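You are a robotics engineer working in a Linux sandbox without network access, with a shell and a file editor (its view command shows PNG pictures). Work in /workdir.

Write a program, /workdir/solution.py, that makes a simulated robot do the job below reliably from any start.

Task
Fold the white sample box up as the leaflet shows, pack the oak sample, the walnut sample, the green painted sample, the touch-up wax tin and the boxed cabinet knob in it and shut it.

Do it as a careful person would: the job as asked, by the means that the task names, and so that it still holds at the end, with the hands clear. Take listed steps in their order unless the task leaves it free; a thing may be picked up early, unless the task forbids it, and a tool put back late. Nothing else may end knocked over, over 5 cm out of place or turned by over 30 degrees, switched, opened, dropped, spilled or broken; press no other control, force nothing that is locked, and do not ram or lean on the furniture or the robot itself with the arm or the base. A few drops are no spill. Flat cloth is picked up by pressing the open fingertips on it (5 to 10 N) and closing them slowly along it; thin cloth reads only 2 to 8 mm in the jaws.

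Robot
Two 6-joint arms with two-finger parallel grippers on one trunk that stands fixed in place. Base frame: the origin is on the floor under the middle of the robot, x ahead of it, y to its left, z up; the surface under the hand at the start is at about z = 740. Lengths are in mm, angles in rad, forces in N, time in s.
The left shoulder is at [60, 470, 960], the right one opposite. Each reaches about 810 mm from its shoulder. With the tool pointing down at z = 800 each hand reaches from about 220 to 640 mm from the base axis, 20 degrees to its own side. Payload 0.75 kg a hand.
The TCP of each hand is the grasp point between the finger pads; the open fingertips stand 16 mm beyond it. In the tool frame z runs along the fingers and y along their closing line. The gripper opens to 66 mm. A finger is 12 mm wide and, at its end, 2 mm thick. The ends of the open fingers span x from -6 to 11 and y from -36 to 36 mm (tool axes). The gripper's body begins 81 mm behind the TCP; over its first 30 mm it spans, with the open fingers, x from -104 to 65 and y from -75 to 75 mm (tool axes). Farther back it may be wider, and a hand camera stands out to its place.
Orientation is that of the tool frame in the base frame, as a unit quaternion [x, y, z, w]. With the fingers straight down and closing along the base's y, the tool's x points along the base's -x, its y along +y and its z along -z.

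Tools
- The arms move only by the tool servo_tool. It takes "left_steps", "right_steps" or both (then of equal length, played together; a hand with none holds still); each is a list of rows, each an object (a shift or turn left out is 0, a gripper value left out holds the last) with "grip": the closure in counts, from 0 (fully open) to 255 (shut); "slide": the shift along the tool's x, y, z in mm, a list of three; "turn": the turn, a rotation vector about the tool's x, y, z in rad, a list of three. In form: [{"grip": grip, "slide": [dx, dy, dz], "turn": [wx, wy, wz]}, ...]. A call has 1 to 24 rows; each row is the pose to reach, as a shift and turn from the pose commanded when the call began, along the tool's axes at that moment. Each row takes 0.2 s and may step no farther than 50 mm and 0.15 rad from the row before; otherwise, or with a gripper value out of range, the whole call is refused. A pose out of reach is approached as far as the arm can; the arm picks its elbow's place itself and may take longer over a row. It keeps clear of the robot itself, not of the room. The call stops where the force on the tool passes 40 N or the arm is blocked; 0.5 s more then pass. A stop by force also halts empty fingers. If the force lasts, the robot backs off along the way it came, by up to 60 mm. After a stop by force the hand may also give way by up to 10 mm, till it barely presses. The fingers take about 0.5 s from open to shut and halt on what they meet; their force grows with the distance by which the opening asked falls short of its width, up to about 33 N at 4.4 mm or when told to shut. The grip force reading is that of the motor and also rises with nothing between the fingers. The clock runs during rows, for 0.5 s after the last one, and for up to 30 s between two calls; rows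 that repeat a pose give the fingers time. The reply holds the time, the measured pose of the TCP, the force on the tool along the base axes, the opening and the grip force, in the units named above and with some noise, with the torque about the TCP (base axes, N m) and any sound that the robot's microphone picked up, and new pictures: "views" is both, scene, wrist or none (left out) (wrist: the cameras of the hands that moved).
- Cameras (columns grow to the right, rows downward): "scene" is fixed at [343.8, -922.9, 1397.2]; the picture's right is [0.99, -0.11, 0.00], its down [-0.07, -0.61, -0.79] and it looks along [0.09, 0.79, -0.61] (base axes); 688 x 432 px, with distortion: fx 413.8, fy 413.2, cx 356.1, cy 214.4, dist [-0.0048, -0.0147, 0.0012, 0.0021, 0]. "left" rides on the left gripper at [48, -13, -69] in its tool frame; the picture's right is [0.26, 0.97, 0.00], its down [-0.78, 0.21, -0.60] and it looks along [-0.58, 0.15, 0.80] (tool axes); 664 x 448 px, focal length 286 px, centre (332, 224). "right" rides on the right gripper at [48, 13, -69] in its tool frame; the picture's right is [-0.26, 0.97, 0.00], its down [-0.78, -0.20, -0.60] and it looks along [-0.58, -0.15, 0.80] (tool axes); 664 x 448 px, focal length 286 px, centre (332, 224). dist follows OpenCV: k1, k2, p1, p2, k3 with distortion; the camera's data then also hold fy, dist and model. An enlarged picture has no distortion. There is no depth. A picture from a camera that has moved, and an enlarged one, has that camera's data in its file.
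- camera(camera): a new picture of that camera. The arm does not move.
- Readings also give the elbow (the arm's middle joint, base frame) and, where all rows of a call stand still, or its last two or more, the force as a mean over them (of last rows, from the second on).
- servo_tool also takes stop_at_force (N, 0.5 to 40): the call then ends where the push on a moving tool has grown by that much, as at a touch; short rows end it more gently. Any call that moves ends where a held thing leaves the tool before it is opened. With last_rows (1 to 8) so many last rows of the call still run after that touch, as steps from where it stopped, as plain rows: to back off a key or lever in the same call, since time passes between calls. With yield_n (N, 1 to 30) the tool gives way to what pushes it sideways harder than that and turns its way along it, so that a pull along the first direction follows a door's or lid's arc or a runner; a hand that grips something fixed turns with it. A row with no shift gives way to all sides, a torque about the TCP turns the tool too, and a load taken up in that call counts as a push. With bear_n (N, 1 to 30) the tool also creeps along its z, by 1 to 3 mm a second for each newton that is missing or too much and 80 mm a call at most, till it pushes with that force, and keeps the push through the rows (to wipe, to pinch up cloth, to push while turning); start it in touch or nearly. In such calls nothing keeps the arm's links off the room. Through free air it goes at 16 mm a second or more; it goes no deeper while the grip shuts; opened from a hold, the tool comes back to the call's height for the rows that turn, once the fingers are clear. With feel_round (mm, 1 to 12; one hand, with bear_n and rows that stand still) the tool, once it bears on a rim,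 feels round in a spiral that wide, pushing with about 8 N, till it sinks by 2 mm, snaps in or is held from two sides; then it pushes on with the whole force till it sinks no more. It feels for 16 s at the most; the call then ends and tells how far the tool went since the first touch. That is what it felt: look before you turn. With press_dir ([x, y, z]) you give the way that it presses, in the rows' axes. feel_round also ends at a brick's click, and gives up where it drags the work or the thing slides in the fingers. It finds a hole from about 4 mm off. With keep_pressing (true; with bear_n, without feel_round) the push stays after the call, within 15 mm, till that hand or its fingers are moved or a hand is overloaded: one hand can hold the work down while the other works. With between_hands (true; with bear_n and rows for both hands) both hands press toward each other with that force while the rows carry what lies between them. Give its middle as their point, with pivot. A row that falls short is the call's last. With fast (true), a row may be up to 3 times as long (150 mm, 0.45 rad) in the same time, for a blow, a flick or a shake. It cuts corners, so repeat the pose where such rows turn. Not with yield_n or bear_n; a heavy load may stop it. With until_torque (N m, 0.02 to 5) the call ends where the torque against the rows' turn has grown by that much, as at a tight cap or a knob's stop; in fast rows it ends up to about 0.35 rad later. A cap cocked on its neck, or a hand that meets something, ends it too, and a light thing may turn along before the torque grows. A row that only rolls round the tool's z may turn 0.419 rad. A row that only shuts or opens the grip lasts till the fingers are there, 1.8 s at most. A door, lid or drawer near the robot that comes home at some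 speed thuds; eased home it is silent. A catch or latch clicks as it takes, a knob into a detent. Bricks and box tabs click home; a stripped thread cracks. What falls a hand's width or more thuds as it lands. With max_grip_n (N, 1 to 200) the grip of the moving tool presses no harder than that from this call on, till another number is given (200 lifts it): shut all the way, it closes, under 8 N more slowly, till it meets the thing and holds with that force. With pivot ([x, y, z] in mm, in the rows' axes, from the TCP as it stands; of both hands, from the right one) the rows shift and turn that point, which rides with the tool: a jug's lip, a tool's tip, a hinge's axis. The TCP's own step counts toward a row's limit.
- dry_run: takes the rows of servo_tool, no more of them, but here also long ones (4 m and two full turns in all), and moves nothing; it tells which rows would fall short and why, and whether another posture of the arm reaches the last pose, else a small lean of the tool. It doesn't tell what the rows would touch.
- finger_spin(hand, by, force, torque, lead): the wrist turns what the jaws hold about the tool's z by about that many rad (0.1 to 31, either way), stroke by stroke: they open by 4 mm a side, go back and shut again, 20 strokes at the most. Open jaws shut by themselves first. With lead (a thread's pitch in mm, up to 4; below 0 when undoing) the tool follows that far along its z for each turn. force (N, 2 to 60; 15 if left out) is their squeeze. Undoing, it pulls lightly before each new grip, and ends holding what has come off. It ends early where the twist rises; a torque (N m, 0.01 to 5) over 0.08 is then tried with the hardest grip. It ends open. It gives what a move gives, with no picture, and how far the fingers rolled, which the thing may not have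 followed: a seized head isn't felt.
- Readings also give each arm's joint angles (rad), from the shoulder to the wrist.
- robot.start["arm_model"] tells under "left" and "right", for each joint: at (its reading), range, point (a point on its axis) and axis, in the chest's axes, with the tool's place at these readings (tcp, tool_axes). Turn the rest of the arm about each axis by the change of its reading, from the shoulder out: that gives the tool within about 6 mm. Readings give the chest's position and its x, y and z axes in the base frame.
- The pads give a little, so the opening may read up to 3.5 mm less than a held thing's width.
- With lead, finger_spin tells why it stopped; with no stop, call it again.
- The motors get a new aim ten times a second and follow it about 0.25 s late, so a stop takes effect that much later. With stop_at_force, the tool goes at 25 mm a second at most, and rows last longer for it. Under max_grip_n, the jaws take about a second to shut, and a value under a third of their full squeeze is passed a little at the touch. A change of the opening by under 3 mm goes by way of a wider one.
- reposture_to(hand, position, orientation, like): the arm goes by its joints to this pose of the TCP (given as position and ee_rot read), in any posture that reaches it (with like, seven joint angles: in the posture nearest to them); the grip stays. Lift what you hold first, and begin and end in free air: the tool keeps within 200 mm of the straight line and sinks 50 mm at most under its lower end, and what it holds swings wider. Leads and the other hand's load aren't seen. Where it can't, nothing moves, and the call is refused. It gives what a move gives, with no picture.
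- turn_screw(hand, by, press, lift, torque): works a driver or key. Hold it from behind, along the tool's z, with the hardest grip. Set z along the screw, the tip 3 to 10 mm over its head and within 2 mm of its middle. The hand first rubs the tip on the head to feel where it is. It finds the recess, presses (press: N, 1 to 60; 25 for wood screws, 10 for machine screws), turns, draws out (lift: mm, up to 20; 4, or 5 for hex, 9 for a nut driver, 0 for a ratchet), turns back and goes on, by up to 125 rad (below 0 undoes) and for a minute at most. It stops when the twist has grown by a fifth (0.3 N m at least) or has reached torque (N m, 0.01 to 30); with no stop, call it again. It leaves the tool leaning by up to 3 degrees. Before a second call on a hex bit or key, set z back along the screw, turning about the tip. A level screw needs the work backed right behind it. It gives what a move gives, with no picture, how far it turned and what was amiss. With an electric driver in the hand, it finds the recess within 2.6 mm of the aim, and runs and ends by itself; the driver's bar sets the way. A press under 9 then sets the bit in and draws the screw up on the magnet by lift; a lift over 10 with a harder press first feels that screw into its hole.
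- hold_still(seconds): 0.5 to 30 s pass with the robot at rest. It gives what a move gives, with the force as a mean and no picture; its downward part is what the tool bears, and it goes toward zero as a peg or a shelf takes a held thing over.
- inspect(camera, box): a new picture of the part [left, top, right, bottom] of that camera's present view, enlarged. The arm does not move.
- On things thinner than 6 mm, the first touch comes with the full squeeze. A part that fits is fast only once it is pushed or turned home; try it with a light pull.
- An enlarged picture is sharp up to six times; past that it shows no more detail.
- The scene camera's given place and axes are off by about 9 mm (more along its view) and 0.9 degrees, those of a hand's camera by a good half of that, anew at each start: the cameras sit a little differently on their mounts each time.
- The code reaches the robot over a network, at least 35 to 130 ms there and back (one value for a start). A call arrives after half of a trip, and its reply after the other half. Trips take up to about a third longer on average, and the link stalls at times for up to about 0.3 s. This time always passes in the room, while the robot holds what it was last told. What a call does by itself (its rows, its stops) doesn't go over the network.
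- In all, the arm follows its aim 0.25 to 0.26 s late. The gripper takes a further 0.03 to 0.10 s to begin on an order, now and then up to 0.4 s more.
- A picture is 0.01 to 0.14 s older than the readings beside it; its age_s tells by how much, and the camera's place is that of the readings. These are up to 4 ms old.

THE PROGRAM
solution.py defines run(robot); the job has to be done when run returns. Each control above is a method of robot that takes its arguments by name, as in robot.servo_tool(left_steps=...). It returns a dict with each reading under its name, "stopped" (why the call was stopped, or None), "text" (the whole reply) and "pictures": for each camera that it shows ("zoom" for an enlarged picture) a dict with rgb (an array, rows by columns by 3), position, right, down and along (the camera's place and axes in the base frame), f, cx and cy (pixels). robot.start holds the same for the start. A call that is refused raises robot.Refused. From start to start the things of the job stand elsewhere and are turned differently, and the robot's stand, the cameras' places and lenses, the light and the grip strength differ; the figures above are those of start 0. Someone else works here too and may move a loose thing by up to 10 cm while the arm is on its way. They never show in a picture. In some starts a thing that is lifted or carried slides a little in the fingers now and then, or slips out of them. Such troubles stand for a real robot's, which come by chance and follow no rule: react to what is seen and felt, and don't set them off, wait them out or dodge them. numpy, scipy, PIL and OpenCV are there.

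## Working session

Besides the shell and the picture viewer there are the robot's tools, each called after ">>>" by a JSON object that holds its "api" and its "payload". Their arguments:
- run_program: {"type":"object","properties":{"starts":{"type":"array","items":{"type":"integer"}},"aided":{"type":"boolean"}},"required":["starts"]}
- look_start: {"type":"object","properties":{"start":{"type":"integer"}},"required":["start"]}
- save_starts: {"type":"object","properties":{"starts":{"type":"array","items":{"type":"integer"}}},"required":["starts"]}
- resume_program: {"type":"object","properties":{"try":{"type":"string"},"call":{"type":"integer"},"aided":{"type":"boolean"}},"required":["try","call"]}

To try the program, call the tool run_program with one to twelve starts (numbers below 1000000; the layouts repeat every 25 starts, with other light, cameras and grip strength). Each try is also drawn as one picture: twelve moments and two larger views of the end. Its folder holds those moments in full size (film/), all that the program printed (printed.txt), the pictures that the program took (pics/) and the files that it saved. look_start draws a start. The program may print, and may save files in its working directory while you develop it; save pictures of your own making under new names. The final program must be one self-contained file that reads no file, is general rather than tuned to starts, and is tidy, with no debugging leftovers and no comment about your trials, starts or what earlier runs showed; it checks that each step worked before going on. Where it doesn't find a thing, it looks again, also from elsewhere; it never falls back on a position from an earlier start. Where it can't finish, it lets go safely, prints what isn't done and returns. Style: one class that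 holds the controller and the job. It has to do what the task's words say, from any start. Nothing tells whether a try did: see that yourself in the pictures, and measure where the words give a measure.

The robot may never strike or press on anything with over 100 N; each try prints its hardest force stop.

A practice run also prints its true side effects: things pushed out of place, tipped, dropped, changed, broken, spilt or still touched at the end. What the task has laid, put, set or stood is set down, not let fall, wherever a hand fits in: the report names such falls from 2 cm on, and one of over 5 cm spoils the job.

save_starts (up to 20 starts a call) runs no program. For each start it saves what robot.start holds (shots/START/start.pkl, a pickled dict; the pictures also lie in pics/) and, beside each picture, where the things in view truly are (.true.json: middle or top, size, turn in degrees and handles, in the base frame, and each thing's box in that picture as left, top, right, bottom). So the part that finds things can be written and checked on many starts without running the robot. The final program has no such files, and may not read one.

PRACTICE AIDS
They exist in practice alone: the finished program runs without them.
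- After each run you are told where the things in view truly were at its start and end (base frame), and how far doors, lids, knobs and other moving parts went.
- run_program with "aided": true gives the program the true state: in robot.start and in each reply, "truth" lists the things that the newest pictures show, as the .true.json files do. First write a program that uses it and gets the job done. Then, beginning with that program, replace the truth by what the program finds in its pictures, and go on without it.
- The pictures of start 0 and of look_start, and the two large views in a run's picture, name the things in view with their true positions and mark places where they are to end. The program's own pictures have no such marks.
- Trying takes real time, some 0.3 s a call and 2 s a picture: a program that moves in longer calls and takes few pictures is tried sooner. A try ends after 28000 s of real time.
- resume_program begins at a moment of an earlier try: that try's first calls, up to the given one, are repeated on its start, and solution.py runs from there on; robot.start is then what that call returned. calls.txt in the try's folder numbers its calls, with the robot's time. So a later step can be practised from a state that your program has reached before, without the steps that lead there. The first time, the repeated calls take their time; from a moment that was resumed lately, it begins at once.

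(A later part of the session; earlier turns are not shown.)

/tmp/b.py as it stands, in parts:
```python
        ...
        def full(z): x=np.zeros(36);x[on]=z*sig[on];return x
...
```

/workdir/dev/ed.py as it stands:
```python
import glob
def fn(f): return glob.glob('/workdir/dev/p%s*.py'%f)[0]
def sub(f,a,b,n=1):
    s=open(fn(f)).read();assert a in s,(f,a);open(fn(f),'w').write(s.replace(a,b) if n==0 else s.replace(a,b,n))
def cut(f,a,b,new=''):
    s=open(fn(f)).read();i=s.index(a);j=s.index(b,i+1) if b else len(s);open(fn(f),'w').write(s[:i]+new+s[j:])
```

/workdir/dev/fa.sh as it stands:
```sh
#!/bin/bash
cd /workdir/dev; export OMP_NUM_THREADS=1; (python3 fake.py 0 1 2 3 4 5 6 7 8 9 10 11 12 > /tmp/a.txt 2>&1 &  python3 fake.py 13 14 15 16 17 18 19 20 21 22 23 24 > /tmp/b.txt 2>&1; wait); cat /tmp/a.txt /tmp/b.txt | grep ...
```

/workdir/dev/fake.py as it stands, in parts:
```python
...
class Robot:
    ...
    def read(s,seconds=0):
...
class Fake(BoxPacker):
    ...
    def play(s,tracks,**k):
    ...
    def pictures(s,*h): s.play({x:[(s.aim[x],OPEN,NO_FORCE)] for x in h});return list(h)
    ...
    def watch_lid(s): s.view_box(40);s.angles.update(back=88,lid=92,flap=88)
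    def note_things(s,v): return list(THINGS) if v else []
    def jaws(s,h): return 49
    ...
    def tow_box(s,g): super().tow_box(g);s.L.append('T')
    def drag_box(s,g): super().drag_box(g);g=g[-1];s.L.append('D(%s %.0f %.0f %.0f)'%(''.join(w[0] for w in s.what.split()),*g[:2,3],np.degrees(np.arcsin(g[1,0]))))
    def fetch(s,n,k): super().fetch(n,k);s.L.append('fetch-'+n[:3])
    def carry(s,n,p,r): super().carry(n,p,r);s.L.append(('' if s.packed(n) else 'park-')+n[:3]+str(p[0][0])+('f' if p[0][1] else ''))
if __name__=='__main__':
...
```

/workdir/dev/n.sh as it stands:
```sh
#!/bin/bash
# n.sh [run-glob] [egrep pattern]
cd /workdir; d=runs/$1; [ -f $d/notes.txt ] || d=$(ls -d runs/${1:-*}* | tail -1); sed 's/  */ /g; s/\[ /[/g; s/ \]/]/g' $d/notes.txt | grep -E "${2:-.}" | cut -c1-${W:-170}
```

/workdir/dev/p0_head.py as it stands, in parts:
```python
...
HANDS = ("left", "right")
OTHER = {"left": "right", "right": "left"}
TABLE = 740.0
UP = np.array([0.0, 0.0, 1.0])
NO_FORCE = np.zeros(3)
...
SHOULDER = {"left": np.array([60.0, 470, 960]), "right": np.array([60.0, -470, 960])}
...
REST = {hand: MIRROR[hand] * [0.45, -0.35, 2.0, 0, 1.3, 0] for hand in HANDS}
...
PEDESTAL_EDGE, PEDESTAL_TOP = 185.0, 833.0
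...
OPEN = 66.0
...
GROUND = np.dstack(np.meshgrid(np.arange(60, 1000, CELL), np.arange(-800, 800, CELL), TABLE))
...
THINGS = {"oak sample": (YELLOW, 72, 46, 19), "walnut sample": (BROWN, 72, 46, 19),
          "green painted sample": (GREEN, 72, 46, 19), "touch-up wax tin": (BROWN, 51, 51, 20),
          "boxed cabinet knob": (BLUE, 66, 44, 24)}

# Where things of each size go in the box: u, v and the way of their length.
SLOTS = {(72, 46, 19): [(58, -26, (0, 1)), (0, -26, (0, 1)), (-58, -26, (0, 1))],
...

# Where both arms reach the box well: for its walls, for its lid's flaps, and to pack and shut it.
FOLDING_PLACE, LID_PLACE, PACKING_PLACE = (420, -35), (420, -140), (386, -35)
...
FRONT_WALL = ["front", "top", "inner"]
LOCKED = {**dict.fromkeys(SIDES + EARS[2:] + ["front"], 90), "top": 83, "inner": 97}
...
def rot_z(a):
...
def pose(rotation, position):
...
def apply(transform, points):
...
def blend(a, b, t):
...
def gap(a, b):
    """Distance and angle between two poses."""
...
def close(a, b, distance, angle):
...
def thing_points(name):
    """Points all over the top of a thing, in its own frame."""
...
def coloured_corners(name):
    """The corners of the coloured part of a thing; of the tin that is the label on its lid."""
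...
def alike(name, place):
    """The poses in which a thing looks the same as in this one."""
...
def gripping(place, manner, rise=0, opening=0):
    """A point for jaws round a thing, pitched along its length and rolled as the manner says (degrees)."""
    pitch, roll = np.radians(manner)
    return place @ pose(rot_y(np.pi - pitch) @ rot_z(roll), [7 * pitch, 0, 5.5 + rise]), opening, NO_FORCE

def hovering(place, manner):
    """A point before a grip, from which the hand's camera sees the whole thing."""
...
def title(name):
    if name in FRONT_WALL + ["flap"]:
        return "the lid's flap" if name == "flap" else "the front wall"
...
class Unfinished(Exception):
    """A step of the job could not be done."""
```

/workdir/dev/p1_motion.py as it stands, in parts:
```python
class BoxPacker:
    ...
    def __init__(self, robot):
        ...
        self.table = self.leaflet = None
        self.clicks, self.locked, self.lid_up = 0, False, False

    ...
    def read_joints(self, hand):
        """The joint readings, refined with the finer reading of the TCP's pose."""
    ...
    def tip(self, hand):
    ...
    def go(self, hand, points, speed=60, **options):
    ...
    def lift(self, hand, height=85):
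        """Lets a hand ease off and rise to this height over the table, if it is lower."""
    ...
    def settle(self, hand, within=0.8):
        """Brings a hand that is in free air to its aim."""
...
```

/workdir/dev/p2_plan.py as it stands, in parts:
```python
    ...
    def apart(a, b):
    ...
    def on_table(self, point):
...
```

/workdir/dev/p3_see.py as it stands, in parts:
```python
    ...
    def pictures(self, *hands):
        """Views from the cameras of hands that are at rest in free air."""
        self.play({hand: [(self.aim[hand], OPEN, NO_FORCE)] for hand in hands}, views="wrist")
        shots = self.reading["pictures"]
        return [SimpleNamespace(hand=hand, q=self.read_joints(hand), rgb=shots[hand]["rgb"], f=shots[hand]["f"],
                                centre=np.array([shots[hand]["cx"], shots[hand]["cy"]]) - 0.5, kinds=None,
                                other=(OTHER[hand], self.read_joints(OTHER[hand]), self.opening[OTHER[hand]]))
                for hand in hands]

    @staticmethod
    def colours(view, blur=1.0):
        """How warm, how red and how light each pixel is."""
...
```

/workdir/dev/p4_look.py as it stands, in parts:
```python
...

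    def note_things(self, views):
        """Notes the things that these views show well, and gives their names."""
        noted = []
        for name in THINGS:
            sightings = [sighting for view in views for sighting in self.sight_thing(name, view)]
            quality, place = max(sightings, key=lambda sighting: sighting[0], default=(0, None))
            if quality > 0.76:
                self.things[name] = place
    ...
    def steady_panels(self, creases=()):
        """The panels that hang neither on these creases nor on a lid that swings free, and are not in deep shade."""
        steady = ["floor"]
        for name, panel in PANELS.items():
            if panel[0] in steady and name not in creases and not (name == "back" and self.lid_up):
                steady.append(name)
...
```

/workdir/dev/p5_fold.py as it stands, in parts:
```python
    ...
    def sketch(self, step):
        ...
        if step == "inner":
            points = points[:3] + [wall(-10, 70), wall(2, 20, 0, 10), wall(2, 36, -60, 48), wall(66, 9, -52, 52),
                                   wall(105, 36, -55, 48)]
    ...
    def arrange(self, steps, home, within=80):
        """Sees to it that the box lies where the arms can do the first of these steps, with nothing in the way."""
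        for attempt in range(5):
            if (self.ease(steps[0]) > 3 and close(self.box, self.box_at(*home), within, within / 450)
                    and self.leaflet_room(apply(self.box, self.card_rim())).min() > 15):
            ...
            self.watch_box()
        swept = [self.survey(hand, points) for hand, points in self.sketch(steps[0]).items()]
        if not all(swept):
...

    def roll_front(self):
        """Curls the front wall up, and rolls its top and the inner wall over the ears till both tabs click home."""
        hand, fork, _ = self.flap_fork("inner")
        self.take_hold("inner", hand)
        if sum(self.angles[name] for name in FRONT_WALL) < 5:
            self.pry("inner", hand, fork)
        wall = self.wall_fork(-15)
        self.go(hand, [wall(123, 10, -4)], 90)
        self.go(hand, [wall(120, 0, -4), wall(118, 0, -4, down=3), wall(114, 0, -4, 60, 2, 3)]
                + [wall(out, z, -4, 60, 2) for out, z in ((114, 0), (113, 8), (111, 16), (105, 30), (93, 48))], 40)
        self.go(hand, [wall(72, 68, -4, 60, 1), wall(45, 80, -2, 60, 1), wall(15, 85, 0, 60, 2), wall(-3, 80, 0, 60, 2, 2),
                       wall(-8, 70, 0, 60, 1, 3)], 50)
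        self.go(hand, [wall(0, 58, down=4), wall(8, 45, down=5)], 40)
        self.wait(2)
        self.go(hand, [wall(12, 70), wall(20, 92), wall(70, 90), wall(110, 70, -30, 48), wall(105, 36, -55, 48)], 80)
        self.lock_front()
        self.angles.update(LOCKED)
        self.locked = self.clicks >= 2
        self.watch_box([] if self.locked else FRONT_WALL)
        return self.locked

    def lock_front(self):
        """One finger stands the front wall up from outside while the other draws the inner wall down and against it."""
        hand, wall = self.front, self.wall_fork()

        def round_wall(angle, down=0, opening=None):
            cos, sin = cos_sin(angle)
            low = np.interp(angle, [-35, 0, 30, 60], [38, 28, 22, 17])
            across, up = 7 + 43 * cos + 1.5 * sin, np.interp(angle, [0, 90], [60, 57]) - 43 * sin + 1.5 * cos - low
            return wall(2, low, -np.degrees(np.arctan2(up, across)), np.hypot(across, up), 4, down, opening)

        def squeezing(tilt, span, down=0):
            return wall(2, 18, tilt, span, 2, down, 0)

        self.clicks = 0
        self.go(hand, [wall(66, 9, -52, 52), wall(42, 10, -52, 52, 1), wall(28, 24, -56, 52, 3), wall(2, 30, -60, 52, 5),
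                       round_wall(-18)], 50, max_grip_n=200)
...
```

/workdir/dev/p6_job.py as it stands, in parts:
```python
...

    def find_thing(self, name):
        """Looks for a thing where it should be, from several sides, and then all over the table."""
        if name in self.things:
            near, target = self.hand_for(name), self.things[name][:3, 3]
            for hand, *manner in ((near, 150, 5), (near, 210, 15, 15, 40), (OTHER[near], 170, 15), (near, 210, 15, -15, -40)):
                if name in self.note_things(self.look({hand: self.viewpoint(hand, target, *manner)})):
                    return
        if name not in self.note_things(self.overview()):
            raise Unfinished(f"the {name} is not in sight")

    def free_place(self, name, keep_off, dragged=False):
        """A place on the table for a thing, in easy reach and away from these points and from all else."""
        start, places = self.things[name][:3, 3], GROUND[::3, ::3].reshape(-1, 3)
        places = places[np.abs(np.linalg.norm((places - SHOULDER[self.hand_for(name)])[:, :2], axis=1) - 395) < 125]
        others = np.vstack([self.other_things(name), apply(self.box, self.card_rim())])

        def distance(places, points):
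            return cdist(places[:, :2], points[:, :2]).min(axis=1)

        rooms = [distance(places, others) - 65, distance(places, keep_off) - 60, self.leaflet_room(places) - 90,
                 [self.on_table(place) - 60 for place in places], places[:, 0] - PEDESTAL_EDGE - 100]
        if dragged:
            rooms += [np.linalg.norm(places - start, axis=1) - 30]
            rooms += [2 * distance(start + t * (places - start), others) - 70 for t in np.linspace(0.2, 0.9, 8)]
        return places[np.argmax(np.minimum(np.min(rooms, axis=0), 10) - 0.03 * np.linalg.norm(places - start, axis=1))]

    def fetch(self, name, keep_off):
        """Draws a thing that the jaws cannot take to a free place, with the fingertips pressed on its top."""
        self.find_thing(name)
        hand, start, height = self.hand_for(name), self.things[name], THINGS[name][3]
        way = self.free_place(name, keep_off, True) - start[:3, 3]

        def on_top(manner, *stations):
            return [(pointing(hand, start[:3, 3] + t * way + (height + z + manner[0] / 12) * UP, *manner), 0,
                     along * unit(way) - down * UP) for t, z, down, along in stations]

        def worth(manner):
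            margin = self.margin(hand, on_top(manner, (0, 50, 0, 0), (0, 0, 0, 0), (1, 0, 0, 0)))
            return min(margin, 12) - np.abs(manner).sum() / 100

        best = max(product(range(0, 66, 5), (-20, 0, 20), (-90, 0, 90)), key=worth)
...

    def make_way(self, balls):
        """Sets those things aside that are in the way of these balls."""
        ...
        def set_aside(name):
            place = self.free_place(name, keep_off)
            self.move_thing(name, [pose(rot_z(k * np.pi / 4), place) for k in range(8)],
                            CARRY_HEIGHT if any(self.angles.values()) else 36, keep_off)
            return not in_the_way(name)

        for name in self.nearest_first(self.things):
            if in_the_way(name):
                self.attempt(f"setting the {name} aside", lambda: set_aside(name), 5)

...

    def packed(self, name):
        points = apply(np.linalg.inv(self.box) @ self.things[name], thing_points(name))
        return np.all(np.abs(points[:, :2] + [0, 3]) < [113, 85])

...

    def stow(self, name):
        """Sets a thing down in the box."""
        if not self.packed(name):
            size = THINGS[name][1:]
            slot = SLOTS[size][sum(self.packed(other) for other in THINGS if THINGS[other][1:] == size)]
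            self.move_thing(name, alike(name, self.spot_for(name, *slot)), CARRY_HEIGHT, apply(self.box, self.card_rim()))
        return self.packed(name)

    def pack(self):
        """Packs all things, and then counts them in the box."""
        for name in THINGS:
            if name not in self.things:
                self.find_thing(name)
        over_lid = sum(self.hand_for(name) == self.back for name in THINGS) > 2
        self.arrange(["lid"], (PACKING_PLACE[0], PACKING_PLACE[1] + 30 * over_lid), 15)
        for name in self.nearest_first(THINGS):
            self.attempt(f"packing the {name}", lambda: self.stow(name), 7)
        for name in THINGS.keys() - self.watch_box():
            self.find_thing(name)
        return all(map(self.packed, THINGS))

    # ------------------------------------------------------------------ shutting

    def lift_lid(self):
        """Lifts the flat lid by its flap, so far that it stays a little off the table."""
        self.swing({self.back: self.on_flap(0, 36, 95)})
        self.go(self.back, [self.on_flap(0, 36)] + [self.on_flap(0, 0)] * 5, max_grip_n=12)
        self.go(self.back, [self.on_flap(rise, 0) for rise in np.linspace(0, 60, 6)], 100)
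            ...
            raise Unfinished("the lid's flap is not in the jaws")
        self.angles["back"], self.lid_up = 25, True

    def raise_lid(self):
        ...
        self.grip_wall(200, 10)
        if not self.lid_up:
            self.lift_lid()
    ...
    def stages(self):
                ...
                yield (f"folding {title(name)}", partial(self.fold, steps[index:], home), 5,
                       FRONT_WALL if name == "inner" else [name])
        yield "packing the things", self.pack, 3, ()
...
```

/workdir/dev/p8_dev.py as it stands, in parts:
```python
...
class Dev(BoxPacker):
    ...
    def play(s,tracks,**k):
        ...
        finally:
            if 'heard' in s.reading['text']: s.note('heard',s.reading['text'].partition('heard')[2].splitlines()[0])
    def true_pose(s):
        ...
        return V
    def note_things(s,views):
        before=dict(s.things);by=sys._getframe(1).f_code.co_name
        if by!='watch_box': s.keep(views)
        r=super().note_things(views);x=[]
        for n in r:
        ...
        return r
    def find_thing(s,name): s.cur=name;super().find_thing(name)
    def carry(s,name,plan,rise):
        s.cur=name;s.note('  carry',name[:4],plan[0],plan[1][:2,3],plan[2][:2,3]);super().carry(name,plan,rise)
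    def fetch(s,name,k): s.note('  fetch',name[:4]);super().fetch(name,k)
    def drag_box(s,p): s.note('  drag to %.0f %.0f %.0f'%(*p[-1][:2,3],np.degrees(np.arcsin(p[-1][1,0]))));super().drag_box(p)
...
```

View /tmp/m.png

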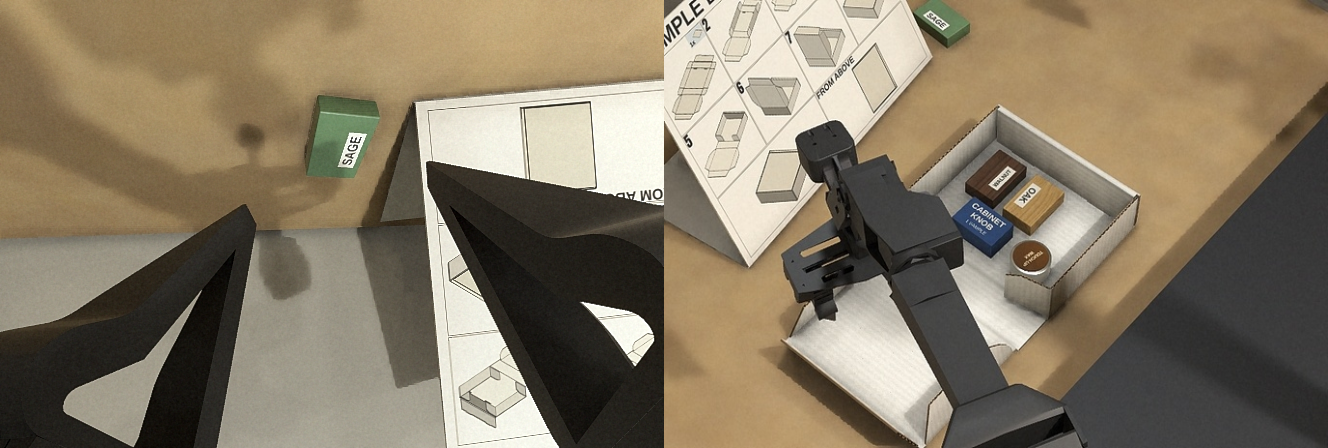

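```bash
cd /workdir/dev; for k in 0 1 2 4 5 10; do echo -n "$k: "; W=130 ./n.sh 073_start$k | awk '/drag to|tow to/{printf "[%s %s>%s,%s,%s", $2,b,$4,$5,$6;f=1} / box /{for(i=1;i<NF;i++)if($i=="box")b=$(i+1)","$(i+2)","$(i+3)} f&&/watch box/{printf " =%s] ",b;f=0}'; echo; done; W=130 ./n.sh 073_start5 | awk '{t=substr($1,2)+0} (t>883 && t<946)'; W=130 ./n.sh 073_start1 | awk '{t=substr($1,2)+0} (t>140 && t<321)' | cut -c1-90
```

```text
0: [drag >426,-35,-0 =422,-56,-3.7] [drag 427,-56,-2.2>390,-80,0 =399,-76,-0.8] [drag 385,-82,-7.2>414,-35,-0 =406,-42,-2.6] [tow 412,-43,-1.1>450,-110,0 =449,-110,0.2] [tow 447,-111,-2.2>402,-155,3 =403,-154,2.6] [tow 412,-145,6.8>386,-35,0 =387,-37,0.5] [tow 366,30,-5.2>386,-35,0 =383,-33,-0.1] 
1: [drag >420,-35,-0 =366,-24,-13.9] [drag 366,-24,-13.9>420,-35,0 =382,-33,-9.0] [drag 382,-33,-9.0>420,-35,-0 =392,-32,-6.5] [drag 392,-32,-6.5>420,-35,-0 =398,-35,-4.9] [drag 398,-35,-4.9>420,-35,-0 =407,-32,-3.4] [drag 411,-32,-1.9>390,-80,-0 =394,-70,-1.2] [drag 378,-77,-7.7>414,-35,-0 =406,-41,-3.2] [drag 407,-41,-2.6>420,-35,0 =416,-34,-1.4] [tow 421,-33,-0.4>414,-200,0 =413,-200,0.2] [tow 412,-194,-0.9>390,-140,0 =392,-143,0.2] [tow 399,-138,4.1>386,-35,0 =385,-39,0.8] 
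2: [drag >432,-20,3 =429,-40,15.1] [drag 429,-40,15.1>432,-20,3 =436,-23,7.6] [drag 445,-25,10.7>390,-80,-0 =409,-72,4.9] [drag 399,-76,0.3>420,-20,0 =416,-33,0.1] [tow 422,-37,0.4>420,-80,0 =420,-81,0.6] [tow 429,-73,3.9>404,-35,0 =404,-37,0.7] 
4: [drag >426,-35,3 =417,-13,-8.4] [drag 417,-13,-8.4>426,-35,3 =423,-32,-2.4] [drag 429,-32,-0.1>390,-80,-0 =403,-69,-0.3] [drag 384,-76,-9.2>414,-35,-0 =405,-40,-3.9] [drag 406,-43,-3.7>420,-35,-0 =415,-34,-1.5] 
5: [drag >426,35,-3 =438,35,-9.2] [drag 449,31,-13.0>390,80,-0 =411,74,-5.1] [drag 411,74,-5.1>390,80,0 =398,83,-2.1] [drag 398,83,-2.1>390,80,0 =395,79,-0.9] [drag 373,90,6.6>420,20,-0 =412,32,2.5] [tow 420,32,1.5>450,95,0 =449,94,0.2] [tow 445,96,2.0>390,170,-3 =390,169,-2.7] [tow 396,163,-6.2>392,5,0 =393,8,-0.5] 
10: [drag >426,-35,3 =430,-33,3.2] [drag 437,-34,5.9>390,-80,0 =401,-74,1.6] [drag 401,-74,1.6>390,-80,-0 =392,-81,0.3] [drag 375,-89,-7.2>420,-20,-0 =412,-32,-2.4] [drag 418,5,-2.9>420,-35,0 =422,-30,-0.9] 
t884 v64 find_ waln 396 39 err [-1.3 -0.2 1.7]
t884 >> packing the boxed cabinet knob #27
t884 carry boxe (30, 0) [529.5 418.5] [418.5 -34.]
t888 v65 carry boxe 527 414 err [-5. 2.8 3.5]
t888 >> packing the boxed cabinet knob #27
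t888 carry boxe (20, 180) [527. 413.8] [418.5 -34.]
t897 v66 carry boxe 527 413 err [-5. 1.6 0.4]
t915 v67 find_ boxe 613 465 err [-2.2 4.1 2.9]
t915 >> packing the boxed cabinet knob #27
t915 fetch boxe
t917 v68 find_ boxe 610 465 err [-4.6 3.6 0.3]
t925 v69 find_ boxe 576 432 err [-5.4 3.3 -0.5]
t925 >> packing the boxed cabinet knob #27
t925 fetch boxe
t927 v70 find_ boxe 576 432 err [-4.8 3.2 -0.5]
t935 v71 find_ boxe 553 398 err [-4.7 2.8 0.5]
t935 >> packing the boxed cabinet knob #27
t935 fetch boxe
t937 v72 find_ boxe 553 398 err [-4.8 3.1 0.2]
t945 v73 find_ boxe 541 438 err [-4.8 3.4 -0.1]
t945 >> packing the boxed cabinet knob #27
t945 carry boxe (20, 180) [541.2 438.4] [418.5 -34.]
t143 v11 watch box 398 -35 -4.9 err -1.1 0.7 0.0 ag 182/186
t143 drag to 420 -35 -0
t147 v12 confi box 398 -34 -5.0 err -1.2 1.1 -0.0 ag 158/161
t158 v13 watch box 407 -32 -3.4 err -1.6 0.5 -0.0 ag 182/186
t163 v14 confi box 407 -32 -3.5 err -1.7 0.4 -0.1 ag 95/97
t183 v15 pry box 408 -32 -3.3 err -1.1 0.2 0.0 ag 83/86
t193 #3 fold_flap box 408 -32 -3.3 err -4.7 0.4 -1.3 LS8/159 LFE0/-72 LBE0/-71
t200 v16 watch box 411 -32 -1.9 err -1.5 0.4 -0.1 LS92/92 LFE0/-38 LBE-38/-38 ag 147/152
t200 > folding the far side #4
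t200 >> setting the walnut sample aside #4
t205 carry waln (0, 0) [326.6 -328.] [480. -500.]
t210 v17 carry waln 325 -329 err [-2.4 0.8 0.9]
t225 v18 find_ 
t229 v19 find_ 
t234 v20 find_ waln 266 -293 err [-0.7 3.3 0.8]
t234 >> setting the walnut sample aside #4
t238 carry waln (0, 0) [266.3 -292.7] [480. -500.]
t241 v21 carry waln 266 -295 err [-1. 1.2 0.1]
t262 v22 find_ waln 481 -500 err [-0.7 1.5 0.]
t262 drag to 390 -80 -0
t266 v23 confi box 411 -32 -2.0 err -1.5 0.8 -0.1 LFE0/-38 ag 150/151
t278 v24 watch box 394 -70 -1.2 err -1.5 0.6 -0.0 LFE0/-38 ag 149/152
t282 v25 confi box 394 -71 -1.1 err -1.7 0.2 -0.0 ag 80/81
t304 v26 pry box 388 -73 -3.8 err -1.1 0.1 -0.0 ag 68/71
t314 #5 fold_flap box 388 -73 -3.8 err 7.9 4.5 3.8 RS8/148 RFE0/-30 RBE0/-30
```

```bash
cd /workdir/dev; mkdir -p ../dev_old/b73; cp p*.py ../dev_old/b73; python3 - <<'E'
exec(open('ed.py').read())
# ---- head
cut(0,"# Where things of each size go","# Where both arms reach",'''# Where things of each size go in the box (u, v), and the ways that their length may lie.
SLOTS = {(72, 46, 19): ([(58, -26), (0, -26), (-58, -26)], [(0, 1)]),
         (66, 44, 24): ([(26, 46)], [(1, 0), (0, 1)]), (51, 51, 20): ([(-52, 46)], [(0, 1)])}
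CARRY_HEIGHT = 88.0

''')
sub(0,"[7 * pitch, 0, 5.5 + rise]","[8 * pitch, 0, 3 + 5 * pitch + rise]")
sub(0,"self.clicks, self.locked, self.lid_up = 0, False, False","self.clicks, self.locked, self.swinging, self.stowed = 0, False, set(), []")
sub(0,"if name in FRONT_WALL + [\"flap\"]:","if name in (\"inner\", \"flap\"):")
# ---- see
sub(3,'''        self.play({hand: [(self.aim[hand], OPEN, NO_FORCE)] for hand in hands}, views="wrist")
        shots = self.reading["pictures"]
        return [SimpleNamespace(hand=hand, q=self.read_joints(hand), rgb=shots[hand]["rgb"], f=shots[hand]["f"],
                                centre=np.array([shots[hand]["cx"], shots[hand]["cy"]]) - 0.5, kinds=None,
                                other=(OTHER[hand], self.read_joints(OTHER[hand]), self.opening[OTHER[hand]]))
                for hand in hands]
''','''        self.play({hand: [(self.aim[hand], OPEN, NO_FORCE)] for hand in hands}, views="wrist")
        return [self.last_view(hand) for hand in hands]

    def last_view(self, hand):
        shot, other = self.reading["pictures"][hand], OTHER[hand]
        return SimpleNamespace(hand=hand, q=self.read_joints(hand), rgb=shot["rgb"], f=shot["f"], kinds=None,
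                               centre=np.array([shot["cx"], shot["cy"]]) - 0.5,
                               other=(other, self.read_joints(other), self.opening[other]))
''')
# ---- look
sub(4,"neither on these creases nor on a lid that swings free","neither on these creases nor on one that swings free")
sub(4,'and not (name == "back" and self.lid_up):','and name not in self.swinging:')
sub(4,'''def note_things(self, views):
        """Notes the things that these views show well, and gives their names."""
        noted = []
        for name in THINGS:''','''def note_things(self, views, names=THINGS, least=0.76):
        """Notes the things that these views show well, and gives their names."""
        noted = []
        for name in names:''')
sub(4,"if quality > 0.76:","if quality > least:")
# ---- fold
sub(5,"[wall(-10, 70), wall(2, 20, 0, 10),","[wall(-40, 58, -10, 34), wall(90, 122), wall(2, 20, 0, 10),")
cut(5,"        for attempt in range(5):\n            if (self.ease","        swept = [self.survey",'''        rim, overshoot = self.card_rim(), 1.15
        for attempt in range(6):
            if (self.ease(steps[0]) > 3 and close(self.box, self.box_at(*home), within, within / 450)
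                    and self.leaflet_room(apply(self.box, rim)).min() > 15):
                break
            start, goal = self.box, self.best_place(steps, home)
            if close(start, goal, 5 + 2 * attempt, 0.025):
                break
            low = rim[rim[:, 2] < 30] * [1, 1, 0] + 20 * UP
            swept = np.vstack([apply(blend(start, goal, t), low) for t in np.linspace(0.3, 1.1, 7)])
            self.make_way(np.c_[swept, np.full(len(swept), 5)])
            if self.locked:
                self.tow_box(goal)
            else:
                self.drag_box([blend(self.box, goal, t) for t in np.linspace(0, overshoot, 8)])
            self.box = goal
            self.watch_box()
            wanted, moved = (apply(box, rim) - apply(start, rim) for box in (goal, self.box))
            overshoot = np.clip(overshoot / max(0.1, np.sum(moved * wanted) / np.sum(wanted ** 2)), 1, 2.2)
''')
cut(5,"    def roll_front","    def lock_front",'''    def roll_front(self):
        """Stands the front wall up, and rolls its top and the inner wall over the ears till both tabs click home."""
        hand, fork, _ = self.flap_fork("inner")
        self.take_hold("inner", hand)
        self.angles.update(dict.fromkeys(FRONT_WALL, 0.0))
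        found, shown = self.agreement(self.pictures(hand), ["inner"], 8)
        if "front" not in self.swinging or found > 0.6 * shown:
            self.pry("inner", hand, fork)
        self.swinging.add("front")
        self.angles.update(front=50, top=30, inner=20)
        self.curl_front()
        self.lock_front()
        if self.clicks >= 2:
            self.angles.update(LOCKED)
            self.locked = True
            self.swinging.clear()
        self.watch_box()
        return self.locked

    def curl_front(self):
        """One finger lifts the front wall by its free edge and bends the inner wall over, then goes back outside."""
        hand, wall = self.front, self.wall_fork(-15)
        self.go(hand, [wall(123, 10, -4)], 90)
        self.go(hand, [wall(120, 0, -4), wall(118, 0, -4, down=3), wall(114, 0, -4, 60, 2, 3)]
                + [wall(out, z, -4, 60, 2) for out, z in ((114, 0), (113, 8), (111, 16), (105, 30), (93, 48))], 40)
        self.go(hand, [wall(72, 68, -4, 60, 1), wall(45, 84, -4, 50, 1), wall(15, 94, -4, 40, 1), wall(-12, 94, -4, 34, 2),
                       wall(-30, 82, -8, 34, 2, 1), wall(-38, 68, -10, 34, 1, 2), wall(-38, 57, -10, 34, 0, 3)], 50)
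        self.wait(2)
        self.go(hand, [wall(-34, 78, -10, 34), wall(-15, 108, -10, 34), wall(20, 122, -10, 34), wall(110, 118, -10, 34),
                       wall(125, 70, -35, 40), wall(105, 36, -55, 48)], 100)

''')
sub(5,"        self.clicks = 0\n","")
# ---- job
cut(6,"    def find_thing","    def make_way",'''    def find_thing(self, name):
        """Looks for a thing where it should be, from several sides, and then all over the table."""
        views = []
        if name in self.things:
            near, target = self.hand_for(name), self.things[name][:3, 3]
            for hand, *manner in ((near, 150, 5), (near, 210, 15, 15, 40), (OTHER[near], 170, 15), (near, 210, 15, -15, -40)):
                views += self.look({hand: self.viewpoint(hand, target, *manner)})
                if name in self.note_things(views[-1:]):
                    return
        if not self.note_things(views, [name], 0.6) and not self.note_things(views + self.overview(), [name], 0.45):
            raise Unfinished(f"the {name} is not in sight")

    def place_worth(self, name, places, keep_off):
        """How well places on the table suit a thing: near it, in easy reach, and away from these points and all else."""
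        others = np.vstack([self.other_things(name), apply(self.box, self.card_rim())])
        reach = np.linalg.norm((places - SHOULDER[self.hand_for(name)])[:, :2], axis=1)
        rooms = [2 * (cdist(places[:, :2], others[:, :2]).min(axis=1) - 62), self.leaflet_room(places) - 90,
                 cdist(places[:, :2], keep_off[:, :2]).min(axis=1) - 60, [2 * (self.on_table(p) - 55) for p in places],
                 places[:, 0] - PEDESTAL_EDGE - 100, 135 - np.abs(reach - 400)]
        return np.minimum(np.min(rooms, axis=0), 10) - 0.03 * np.linalg.norm(places - self.things[name][:3, 3], axis=1)

    def free_poses(self, name, keep_off):
        """Poses for a thing at the place on the table that suits it best."""
        places = GROUND[54:130:3, ::3].reshape(-1, 3)
        place = places[np.argmax(self.place_worth(name, places, keep_off))]
        return [pose(rot_z(k * np.pi / 4), place) for k in range(8)]

    def rake(self, name, keep_off):
        """Draws a thing that the jaws cannot take to a free place, with both fingertips behind it."""
        hand, start, obstacles, options = self.hand_for(name), self.things[name], self.obstacles(name), []
        for heading in map(rot_z, np.radians(range(0, 360, 15))):
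            lengths, way = np.arange(40, 220, 20), -heading[:, 0]
            worths = self.place_worth(name, start[:3, 3] + np.outer(lengths, way), keep_off)
            length, behind = lengths[np.argmax(worths)], np.max(thing_points(name) @ start[:3, :3].T @ -way)
            for manner in product(range(0, 61, 10), (0, 180)):
                points = [gripping(pose(heading, start[:3, 3] + (along - behind) * way), manner, z, 30) for along, z in (
                    (-15, 55), (-15, 2), (length / 2, 2), (length - 8, 2), (length - 14, 55))]
                found = self.survey(hand, points)
                if found:
                    worth = min(found[1], 2 * self.apart(found[0], obstacles), 10) + worths.max() / 4 - sum(manner) / 100
                    options.append((worth, length * way, points))
        if not options:
            raise Unfinished(f"the {name} is out of reach")
        _, shift, points = max(options, key=lambda option: option[0])
        self.swing({hand: points[0]})
        self.go(hand, points[1:], 70)
        self.things[name] = pose(start[:3, :3], start[:3, 3] + shift)
        self.find_thing(name)

    def plan_carry(self, name, goals, rise):
        """A grip that suits both ends, the thing's pose for that grip and the best of these goals; or None."""
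        hand, obstacles, width, options = self.hand_for(name), self.obstacles(name), THINGS[name][2], []

        def rated(places, manner, opening):
            for place in places:
                balls, margin = self.survey(hand, [gripping(place, manner, z, opening) for z in (0, rise)]) or (None, 0)
                if margin > 0 and self.apart(balls[:8:4] + [0, 0, 12, 0], obstacles) > -4:
                    yield min(margin, 3 * self.apart(balls, obstacles) + 15, 15), place

        for manner in product((0, 10, 20, 30, 38), (0, 180)):
            ends = product(rated(alike(name, self.things[name]), manner, width + 14), rated(goals, manner, width + 6))
            options += [(a + b - manner[0] / 6 - manner[1] / 90 - 2 * gap(start, goal)[1], manner, start, goal)
                        for (a, start), (b, goal) in ends if b > 0 and (a > 0 or self.in_box(name))]
        for _, manner, start, goal in sorted(options, key=lambda option: -option[0]):
            way = [gripping(blend(start, goal, t), manner, rise) for t in np.linspace(0, 1, 9)]
            if self.margin(hand, [hovering(start, manner)] + way) > 0:
                return manner, start, goal
        return None

    def held_patch(self, name, hand, place):
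        """The pixels of the last picture that show a thing in the jaws, at about this pose."""
        view = self.last_view(hand)
        outline = cv2.convexHull(np.int32(self.project(view, apply(place, coloured_corners(name) * [1.2, 1.2, 1]))))
        return cv2.fillConvexPoly(np.zeros_like(self.kinds(view)), outline, 1) & (view.kinds == THINGS[name][0])

    def pick_up(self, name, hand, start, manner, rise):
        """Grips a thing and lifts it; tells whether it still sits in the jaws as it was gripped."""
        width = THINGS[name][2]
        self.go(hand, [gripping(start, manner, 28, width + 14)], 100)
        self.settle(hand, 1.5)
        self.go(hand, [gripping(start, manner, 0, width + 14)] + [gripping(start, manner)] * 5, max_grip_n=25, views="wrist")
        if abs(self.jaws(hand) - width) > 7:
            return False
        gripped = self.held_patch(name, hand, start)
        self.go(hand, [gripping(start, manner, rise)], 100, views="wrist")
        lifted = self.held_patch(name, hand, start @ pose(np.eye(3), rise * UP))
        return np.sum(gripped & lifted) >= 0.7 * np.sum(gripped | lifted)

    def carry(self, name, plan, rise):
        """Picks a thing up and sets it down as planned, and tells whether it did.
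        A thing that has gone from its place is left, and one that slides in the jaws is put back."""
        hand, (manner, expected, goal) = self.hand_for(name), plan
        self.swing({hand: hovering(expected, manner)})
        if name not in self.note_things(self.pictures(hand)):
            self.find_thing(name)
            self.swing({hand: hovering(expected, manner)})
        place = min(alike(name, self.things[name]), key=lambda place: gap(place, expected)[1])
        if not close(place, expected, 15, 0.2):
            return False
        try:
            if self.pick_up(name, hand, place, manner, rise):
                self.go(hand, [gripping(blend(place, goal, t), manner, rise) for t in (0.5, 1, 1)], 200)
                place = goal
                self.go(hand, [gripping(goal, manner, 28)], 100)
                self.settle(hand, 1.5)
        except Unfinished as trouble:
            if "left the tool" in str(trouble):
                self.things[name] = pose(place[:3, :3], [*self.tip(hand)[:2, 3], TABLE])
                raise
            self.lift(hand, rise)
            self.go(hand, [gripping(place, manner, rise)], 100)
        self.things[name] = place
        self.go(hand, [gripping(place, manner, -0.5)])
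        held = self.jaws(hand) > 10
        opening = min(OPEN, max(THINGS[name][2], self.jaws(hand)) + 6)
        self.go(hand, [gripping(place, manner, z, opening) for z in (0, 0, 0, 28)])
        self.lift(hand)
        self.find_thing(name)
        return held and place is goal

    def move_thing(self, name, choices, rise, keep_off):
        """Carries a thing to a pose out of the first of these lists that it can reach, or else rakes it nearer."""
        other = OTHER[self.hand_for(name)]
        if np.abs(self.aim[other] - REST[other]).max() > 0.1:
            self.rest(other)
        self.find_thing(name)
        for goals in choices:
            plan = self.plan_carry(name, goals, rise)
            if plan:
                return self.carry(name, plan, rise)
        if self.in_box(name):
            return True
        self.rake(name, keep_off)
        return False

''')
sub(6,'''            place = self.free_place(name, keep_off)
            self.move_thing(name, [pose(rot_z(k * np.pi / 4), place) for k in range(8)],
                            CARRY_HEIGHT if any(self.angles.values()) else 36, keep_off)
''','''            rise = CARRY_HEIGHT if any(self.angles.values()) else 40
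            self.move_thing(name, [self.free_poses(name, keep_off)], rise, keep_off)
''')
sub(6,"            if in_the_way(name):\n                self.attempt(f\"setting the {name} aside\", lambda: set_aside(name), 5)","            if name not in self.stowed and in_the_way(name):\n                self.attempt(f\"setting the {name} aside\", partial(set_aside, name), 7)")
sub(6,"def packed(self, name):","def in_box(self, name):")
sub(6,"return np.all(np.abs(points[:, :2] + [0, 3]) < [113, 85])","return self.locked and np.all(np.abs(points[:, :2] + [0, 2]) < [116, 88])")
cut(6,"    def stow","    # ------------------------------------------------------------------ shutting",'''    def stow(self, name):
        """Sets a thing down in the box, by way of a handier place on the table if need be."""
        size, rim = THINGS[name][1:], apply(self.box, self.card_rim())
        places, ways = SLOTS[size]
        taken = apply(np.linalg.inv(self.box), self.other_things(name))[:, :2]
        place = max(places, key=lambda place: min(25, cdist([place], taken).min()))
        choices = [alike(name, self.spot_for(name, *place, way)) for way in ways] + [self.free_poses(name, rim)]
        return self.move_thing(name, choices, CARRY_HEIGHT, rim) and self.in_box(name)

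    def pack(self):
        """Packs all things, and then counts them in the box."""
        for name in THINGS:
            if name not in self.things:
                self.find_thing(name)
        over_lid = sum(self.hand_for(name) == self.back for name in THINGS) > 2
        if not self.stowed:
            self.arrange(["lid"], (PACKING_PLACE[0], PACKING_PLACE[1] + 30 * over_lid), 15)
        for name in self.nearest_first(THINGS):
            if name not in self.stowed:
                self.attempt(f"packing the {name}", partial(self.stow, name), 8)
                self.stowed.append(name)
        for name in sorted(THINGS.keys() - self.watch_box()):
            self.find_thing(name)
        self.stowed = list(filter(self.in_box, THINGS))
        return len(self.stowed) == len(THINGS)

''')
sub(6,'self.angles["back"], self.lid_up = 25, True','self.angles["back"] = 25\n        self.swinging.add("back")')
sub(6,'if not self.lid_up:','if "back" not in self.swinging:')
sub(6,'FRONT_WALL if name == "inner" else [name])','[] if name == "inner" else [name])')
# ---- dev
sub(8,"def note_things(s,views):","def note_things(s,views,*a):")
sub(8,"r=super().note_things(views);","r=super().note_things(views,*a);")
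sub(8,";super().carry(name,plan,rise)",";return super().carry(name,plan,rise)")
sub(8,"    def fetch(s,name,k): s.note('  fetch',name[:4]);super().fetch(name,k)","""    def rake(s,name,k): s.note('  rake',name[:4]);super().rake(name,k)
    def held_patch(s,name,hand,place):
        p=super().held_patch(name,hand,place);s.keep([s.last_view(hand)],name,place);t=s.robot.fresh.get(name,{})
        if place[2,3]>TABLE+20: s.note('  v%d held'%s.nv,name[:4],'iou %.2f'%((p&Dev.P).sum()/max(1,(p|Dev.P).sum())),p.sum(),'jaws',Dev.J,s.jaws(hand),'tilt',t.get('tilt'),'dz %.0f'%(t.get('centre',[0,0,0])[2]-s.tip(hand)[2,3]))
        Dev.P,Dev.J=p,s.jaws(hand);return p""")
sub(8,"            if 'heard' in","""            F=[np.linalg.norm(s.reading[h+'_ft_force']) for h in HANDS]
            if max(F)>31: s.note('  force',np.array(F),sys._getframe(3).f_code.co_name,sys._getframe(4).f_code.co_name)
            if 'heard' in""")
E
python3 - <<'E'
s=open('/workdir/dev/fake.py').read()
s=s.replace("def note_things(s,v):","def held_patch(s,*a): return np.ones(3,bool)\n    def agreement(s,*a): return 1,1\n    def note_things(s,v,*a):").replace("def fetch(s,n,k): super().fetch(n,k)","def rake(s,n,k): super().rake(n,k)").replace("'fetch-'","'rake-'").replace("s.packed(n)","s.in_box(n)").replace("+('f' if p[0][1] else ''))","+('f' if p[0][1] else ''));return True").replace("super().carry(n,p,r);s.L","super().carry(n,p,r);s.L")
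open('/workdir/dev/fake.py','w').write(s)
E
./fa.sh 200
```

```text
Traceback (most recent call last):
  File "/workdir/dev/fake.py", line 65, in <module>
    r=Robot();s=Fake(r);r.p=s;s.layout=n;s.W={};s.L=[];t=time.time();s.run()
                                                                     ~~~~~^^
  File "<string>", line 1641, in run
  File "/workdir/dev/fake.py", line 58, in attempt
    super().attempt(what,f,*a);s.what=old
    ~~~~~~~~~~~~~~~^^^^^^^^^^^
  File "<string>", line 1613, in attempt
  File "/workdir/dev/fake.py", line 56, in f
    try: return step()
                ~~~~^^
  File "<string>", line 1622, in fold
  File "<string>", line 1130, in arrange
  File "<string>", line 1470, in make_way
  File "/workdir/dev/fake.py", line 58, in attempt
    super().attempt(what,f,*a);s.what=old
    ~~~~~~~~~~~~~~~^^^^^^^^^^^
  File "<string>", line 1613, in attempt
  File "/workdir/dev/fake.py", line 56, in f
    try: return step()
                ~~~~^^
  File "<string>", line 1470, in <lambda>
  File "<string>", line 1464, in set_aside
  File "<string>", line 1450, in move_thing
  File "/workdir/dev/fake.py", line 62, in carry
    def carry(s,n,p,r): super().carry(n,p,r);s.L.append(('' if s.in_box(n) else 'park-')+n[:3]+str(p[0][0])+('f' if p[0][1] else ''));return True
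                                                               ^^^^^^^^
AttributeError: 'Fake' object has no attribute 'in_box'
Traceback (most recent call last):
  File "/workdir/dev/fake.py", line 65, in <module>
    r=Robot();s=Fake(r);r.p=s;s.layout=n;s.W={};s.L=[];t=time.time();s.run()
                                                                     ~~~~~^^
  File "<string>", line 1641, in run
  File "/workdir/dev/fake.py", line 58, in attempt
    super().attempt(what,f,*a);s.what=old
    ~~~~~~~~~~~~~~~^^^^^^^^^^^
  File "<string>", line 1613, in attempt
  File "/workdir/dev/fake.py", line 56, in f
    try: return step()
                ~~~~^^
  File "<string>", line 1622, in fold
  File "<string>", line 1130, in arrange
  File "<string>", line 1470, in make_way
  File "/workdir/dev/fake.py", line 58, in attempt
    super().attempt(what,f,*a);s.what=old
    ~~~~~~~~~~~~~~~^^^^^^^^^^^
  File "<string>", line 1613, in attempt
  File "/workdir/dev/fake.py", line 56, in f
    try: return step()
                ~~~~^^
  File "<string>", line 1470, in <lambda>
  File "<string>", line 1464, in set_aside
  File "<string>", line 1450, in move_thing
  File "/workdir/dev/fake.py", line 62, in carry
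    def carry(s,n,p,r): super().carry(n,p,r);s.L.append(('' if s.in_box(n) else 'park-')+n[:3]+str(p[0][0])+('f' if p[0][1] else ''));return True
                                                               ^^^^^^^^
AttributeError: 'Fake' object has no attribute 'in_box'Traceback (most recent call last):
  File "<stdin>", line 10, in <module>
  File "<string>", line 4, in sub
AssertionError: (0, 'self.clicks, self.locked, self.lid_up = 0, False, False')
```

```bash
cd /workdir/dev; grep -l "self.lid_up = 0" p*.py; d=$(ls -dt /tmp/bash_jobs.*/* | sed -n 2p); ls $d; grep -l "def curl_front" -r /tmp/bash_jobs.* ~/.bash_history 2>/dev/null | head
```

```text
p1_motion.py
ang.py
blankposes.pkl
cal0.pkl
ed.py
fa.sh
fake.py
items.pkl
kin.py
lib0.py
mk.sh
mont.py
n.sh
off.py
p0_head.py
p1_motion.py
p2_plan.py
p3_see.py
p4_look.py
p5_fold.py
p6_job.py
p8_dev.py
show.sh
vis0.py
```

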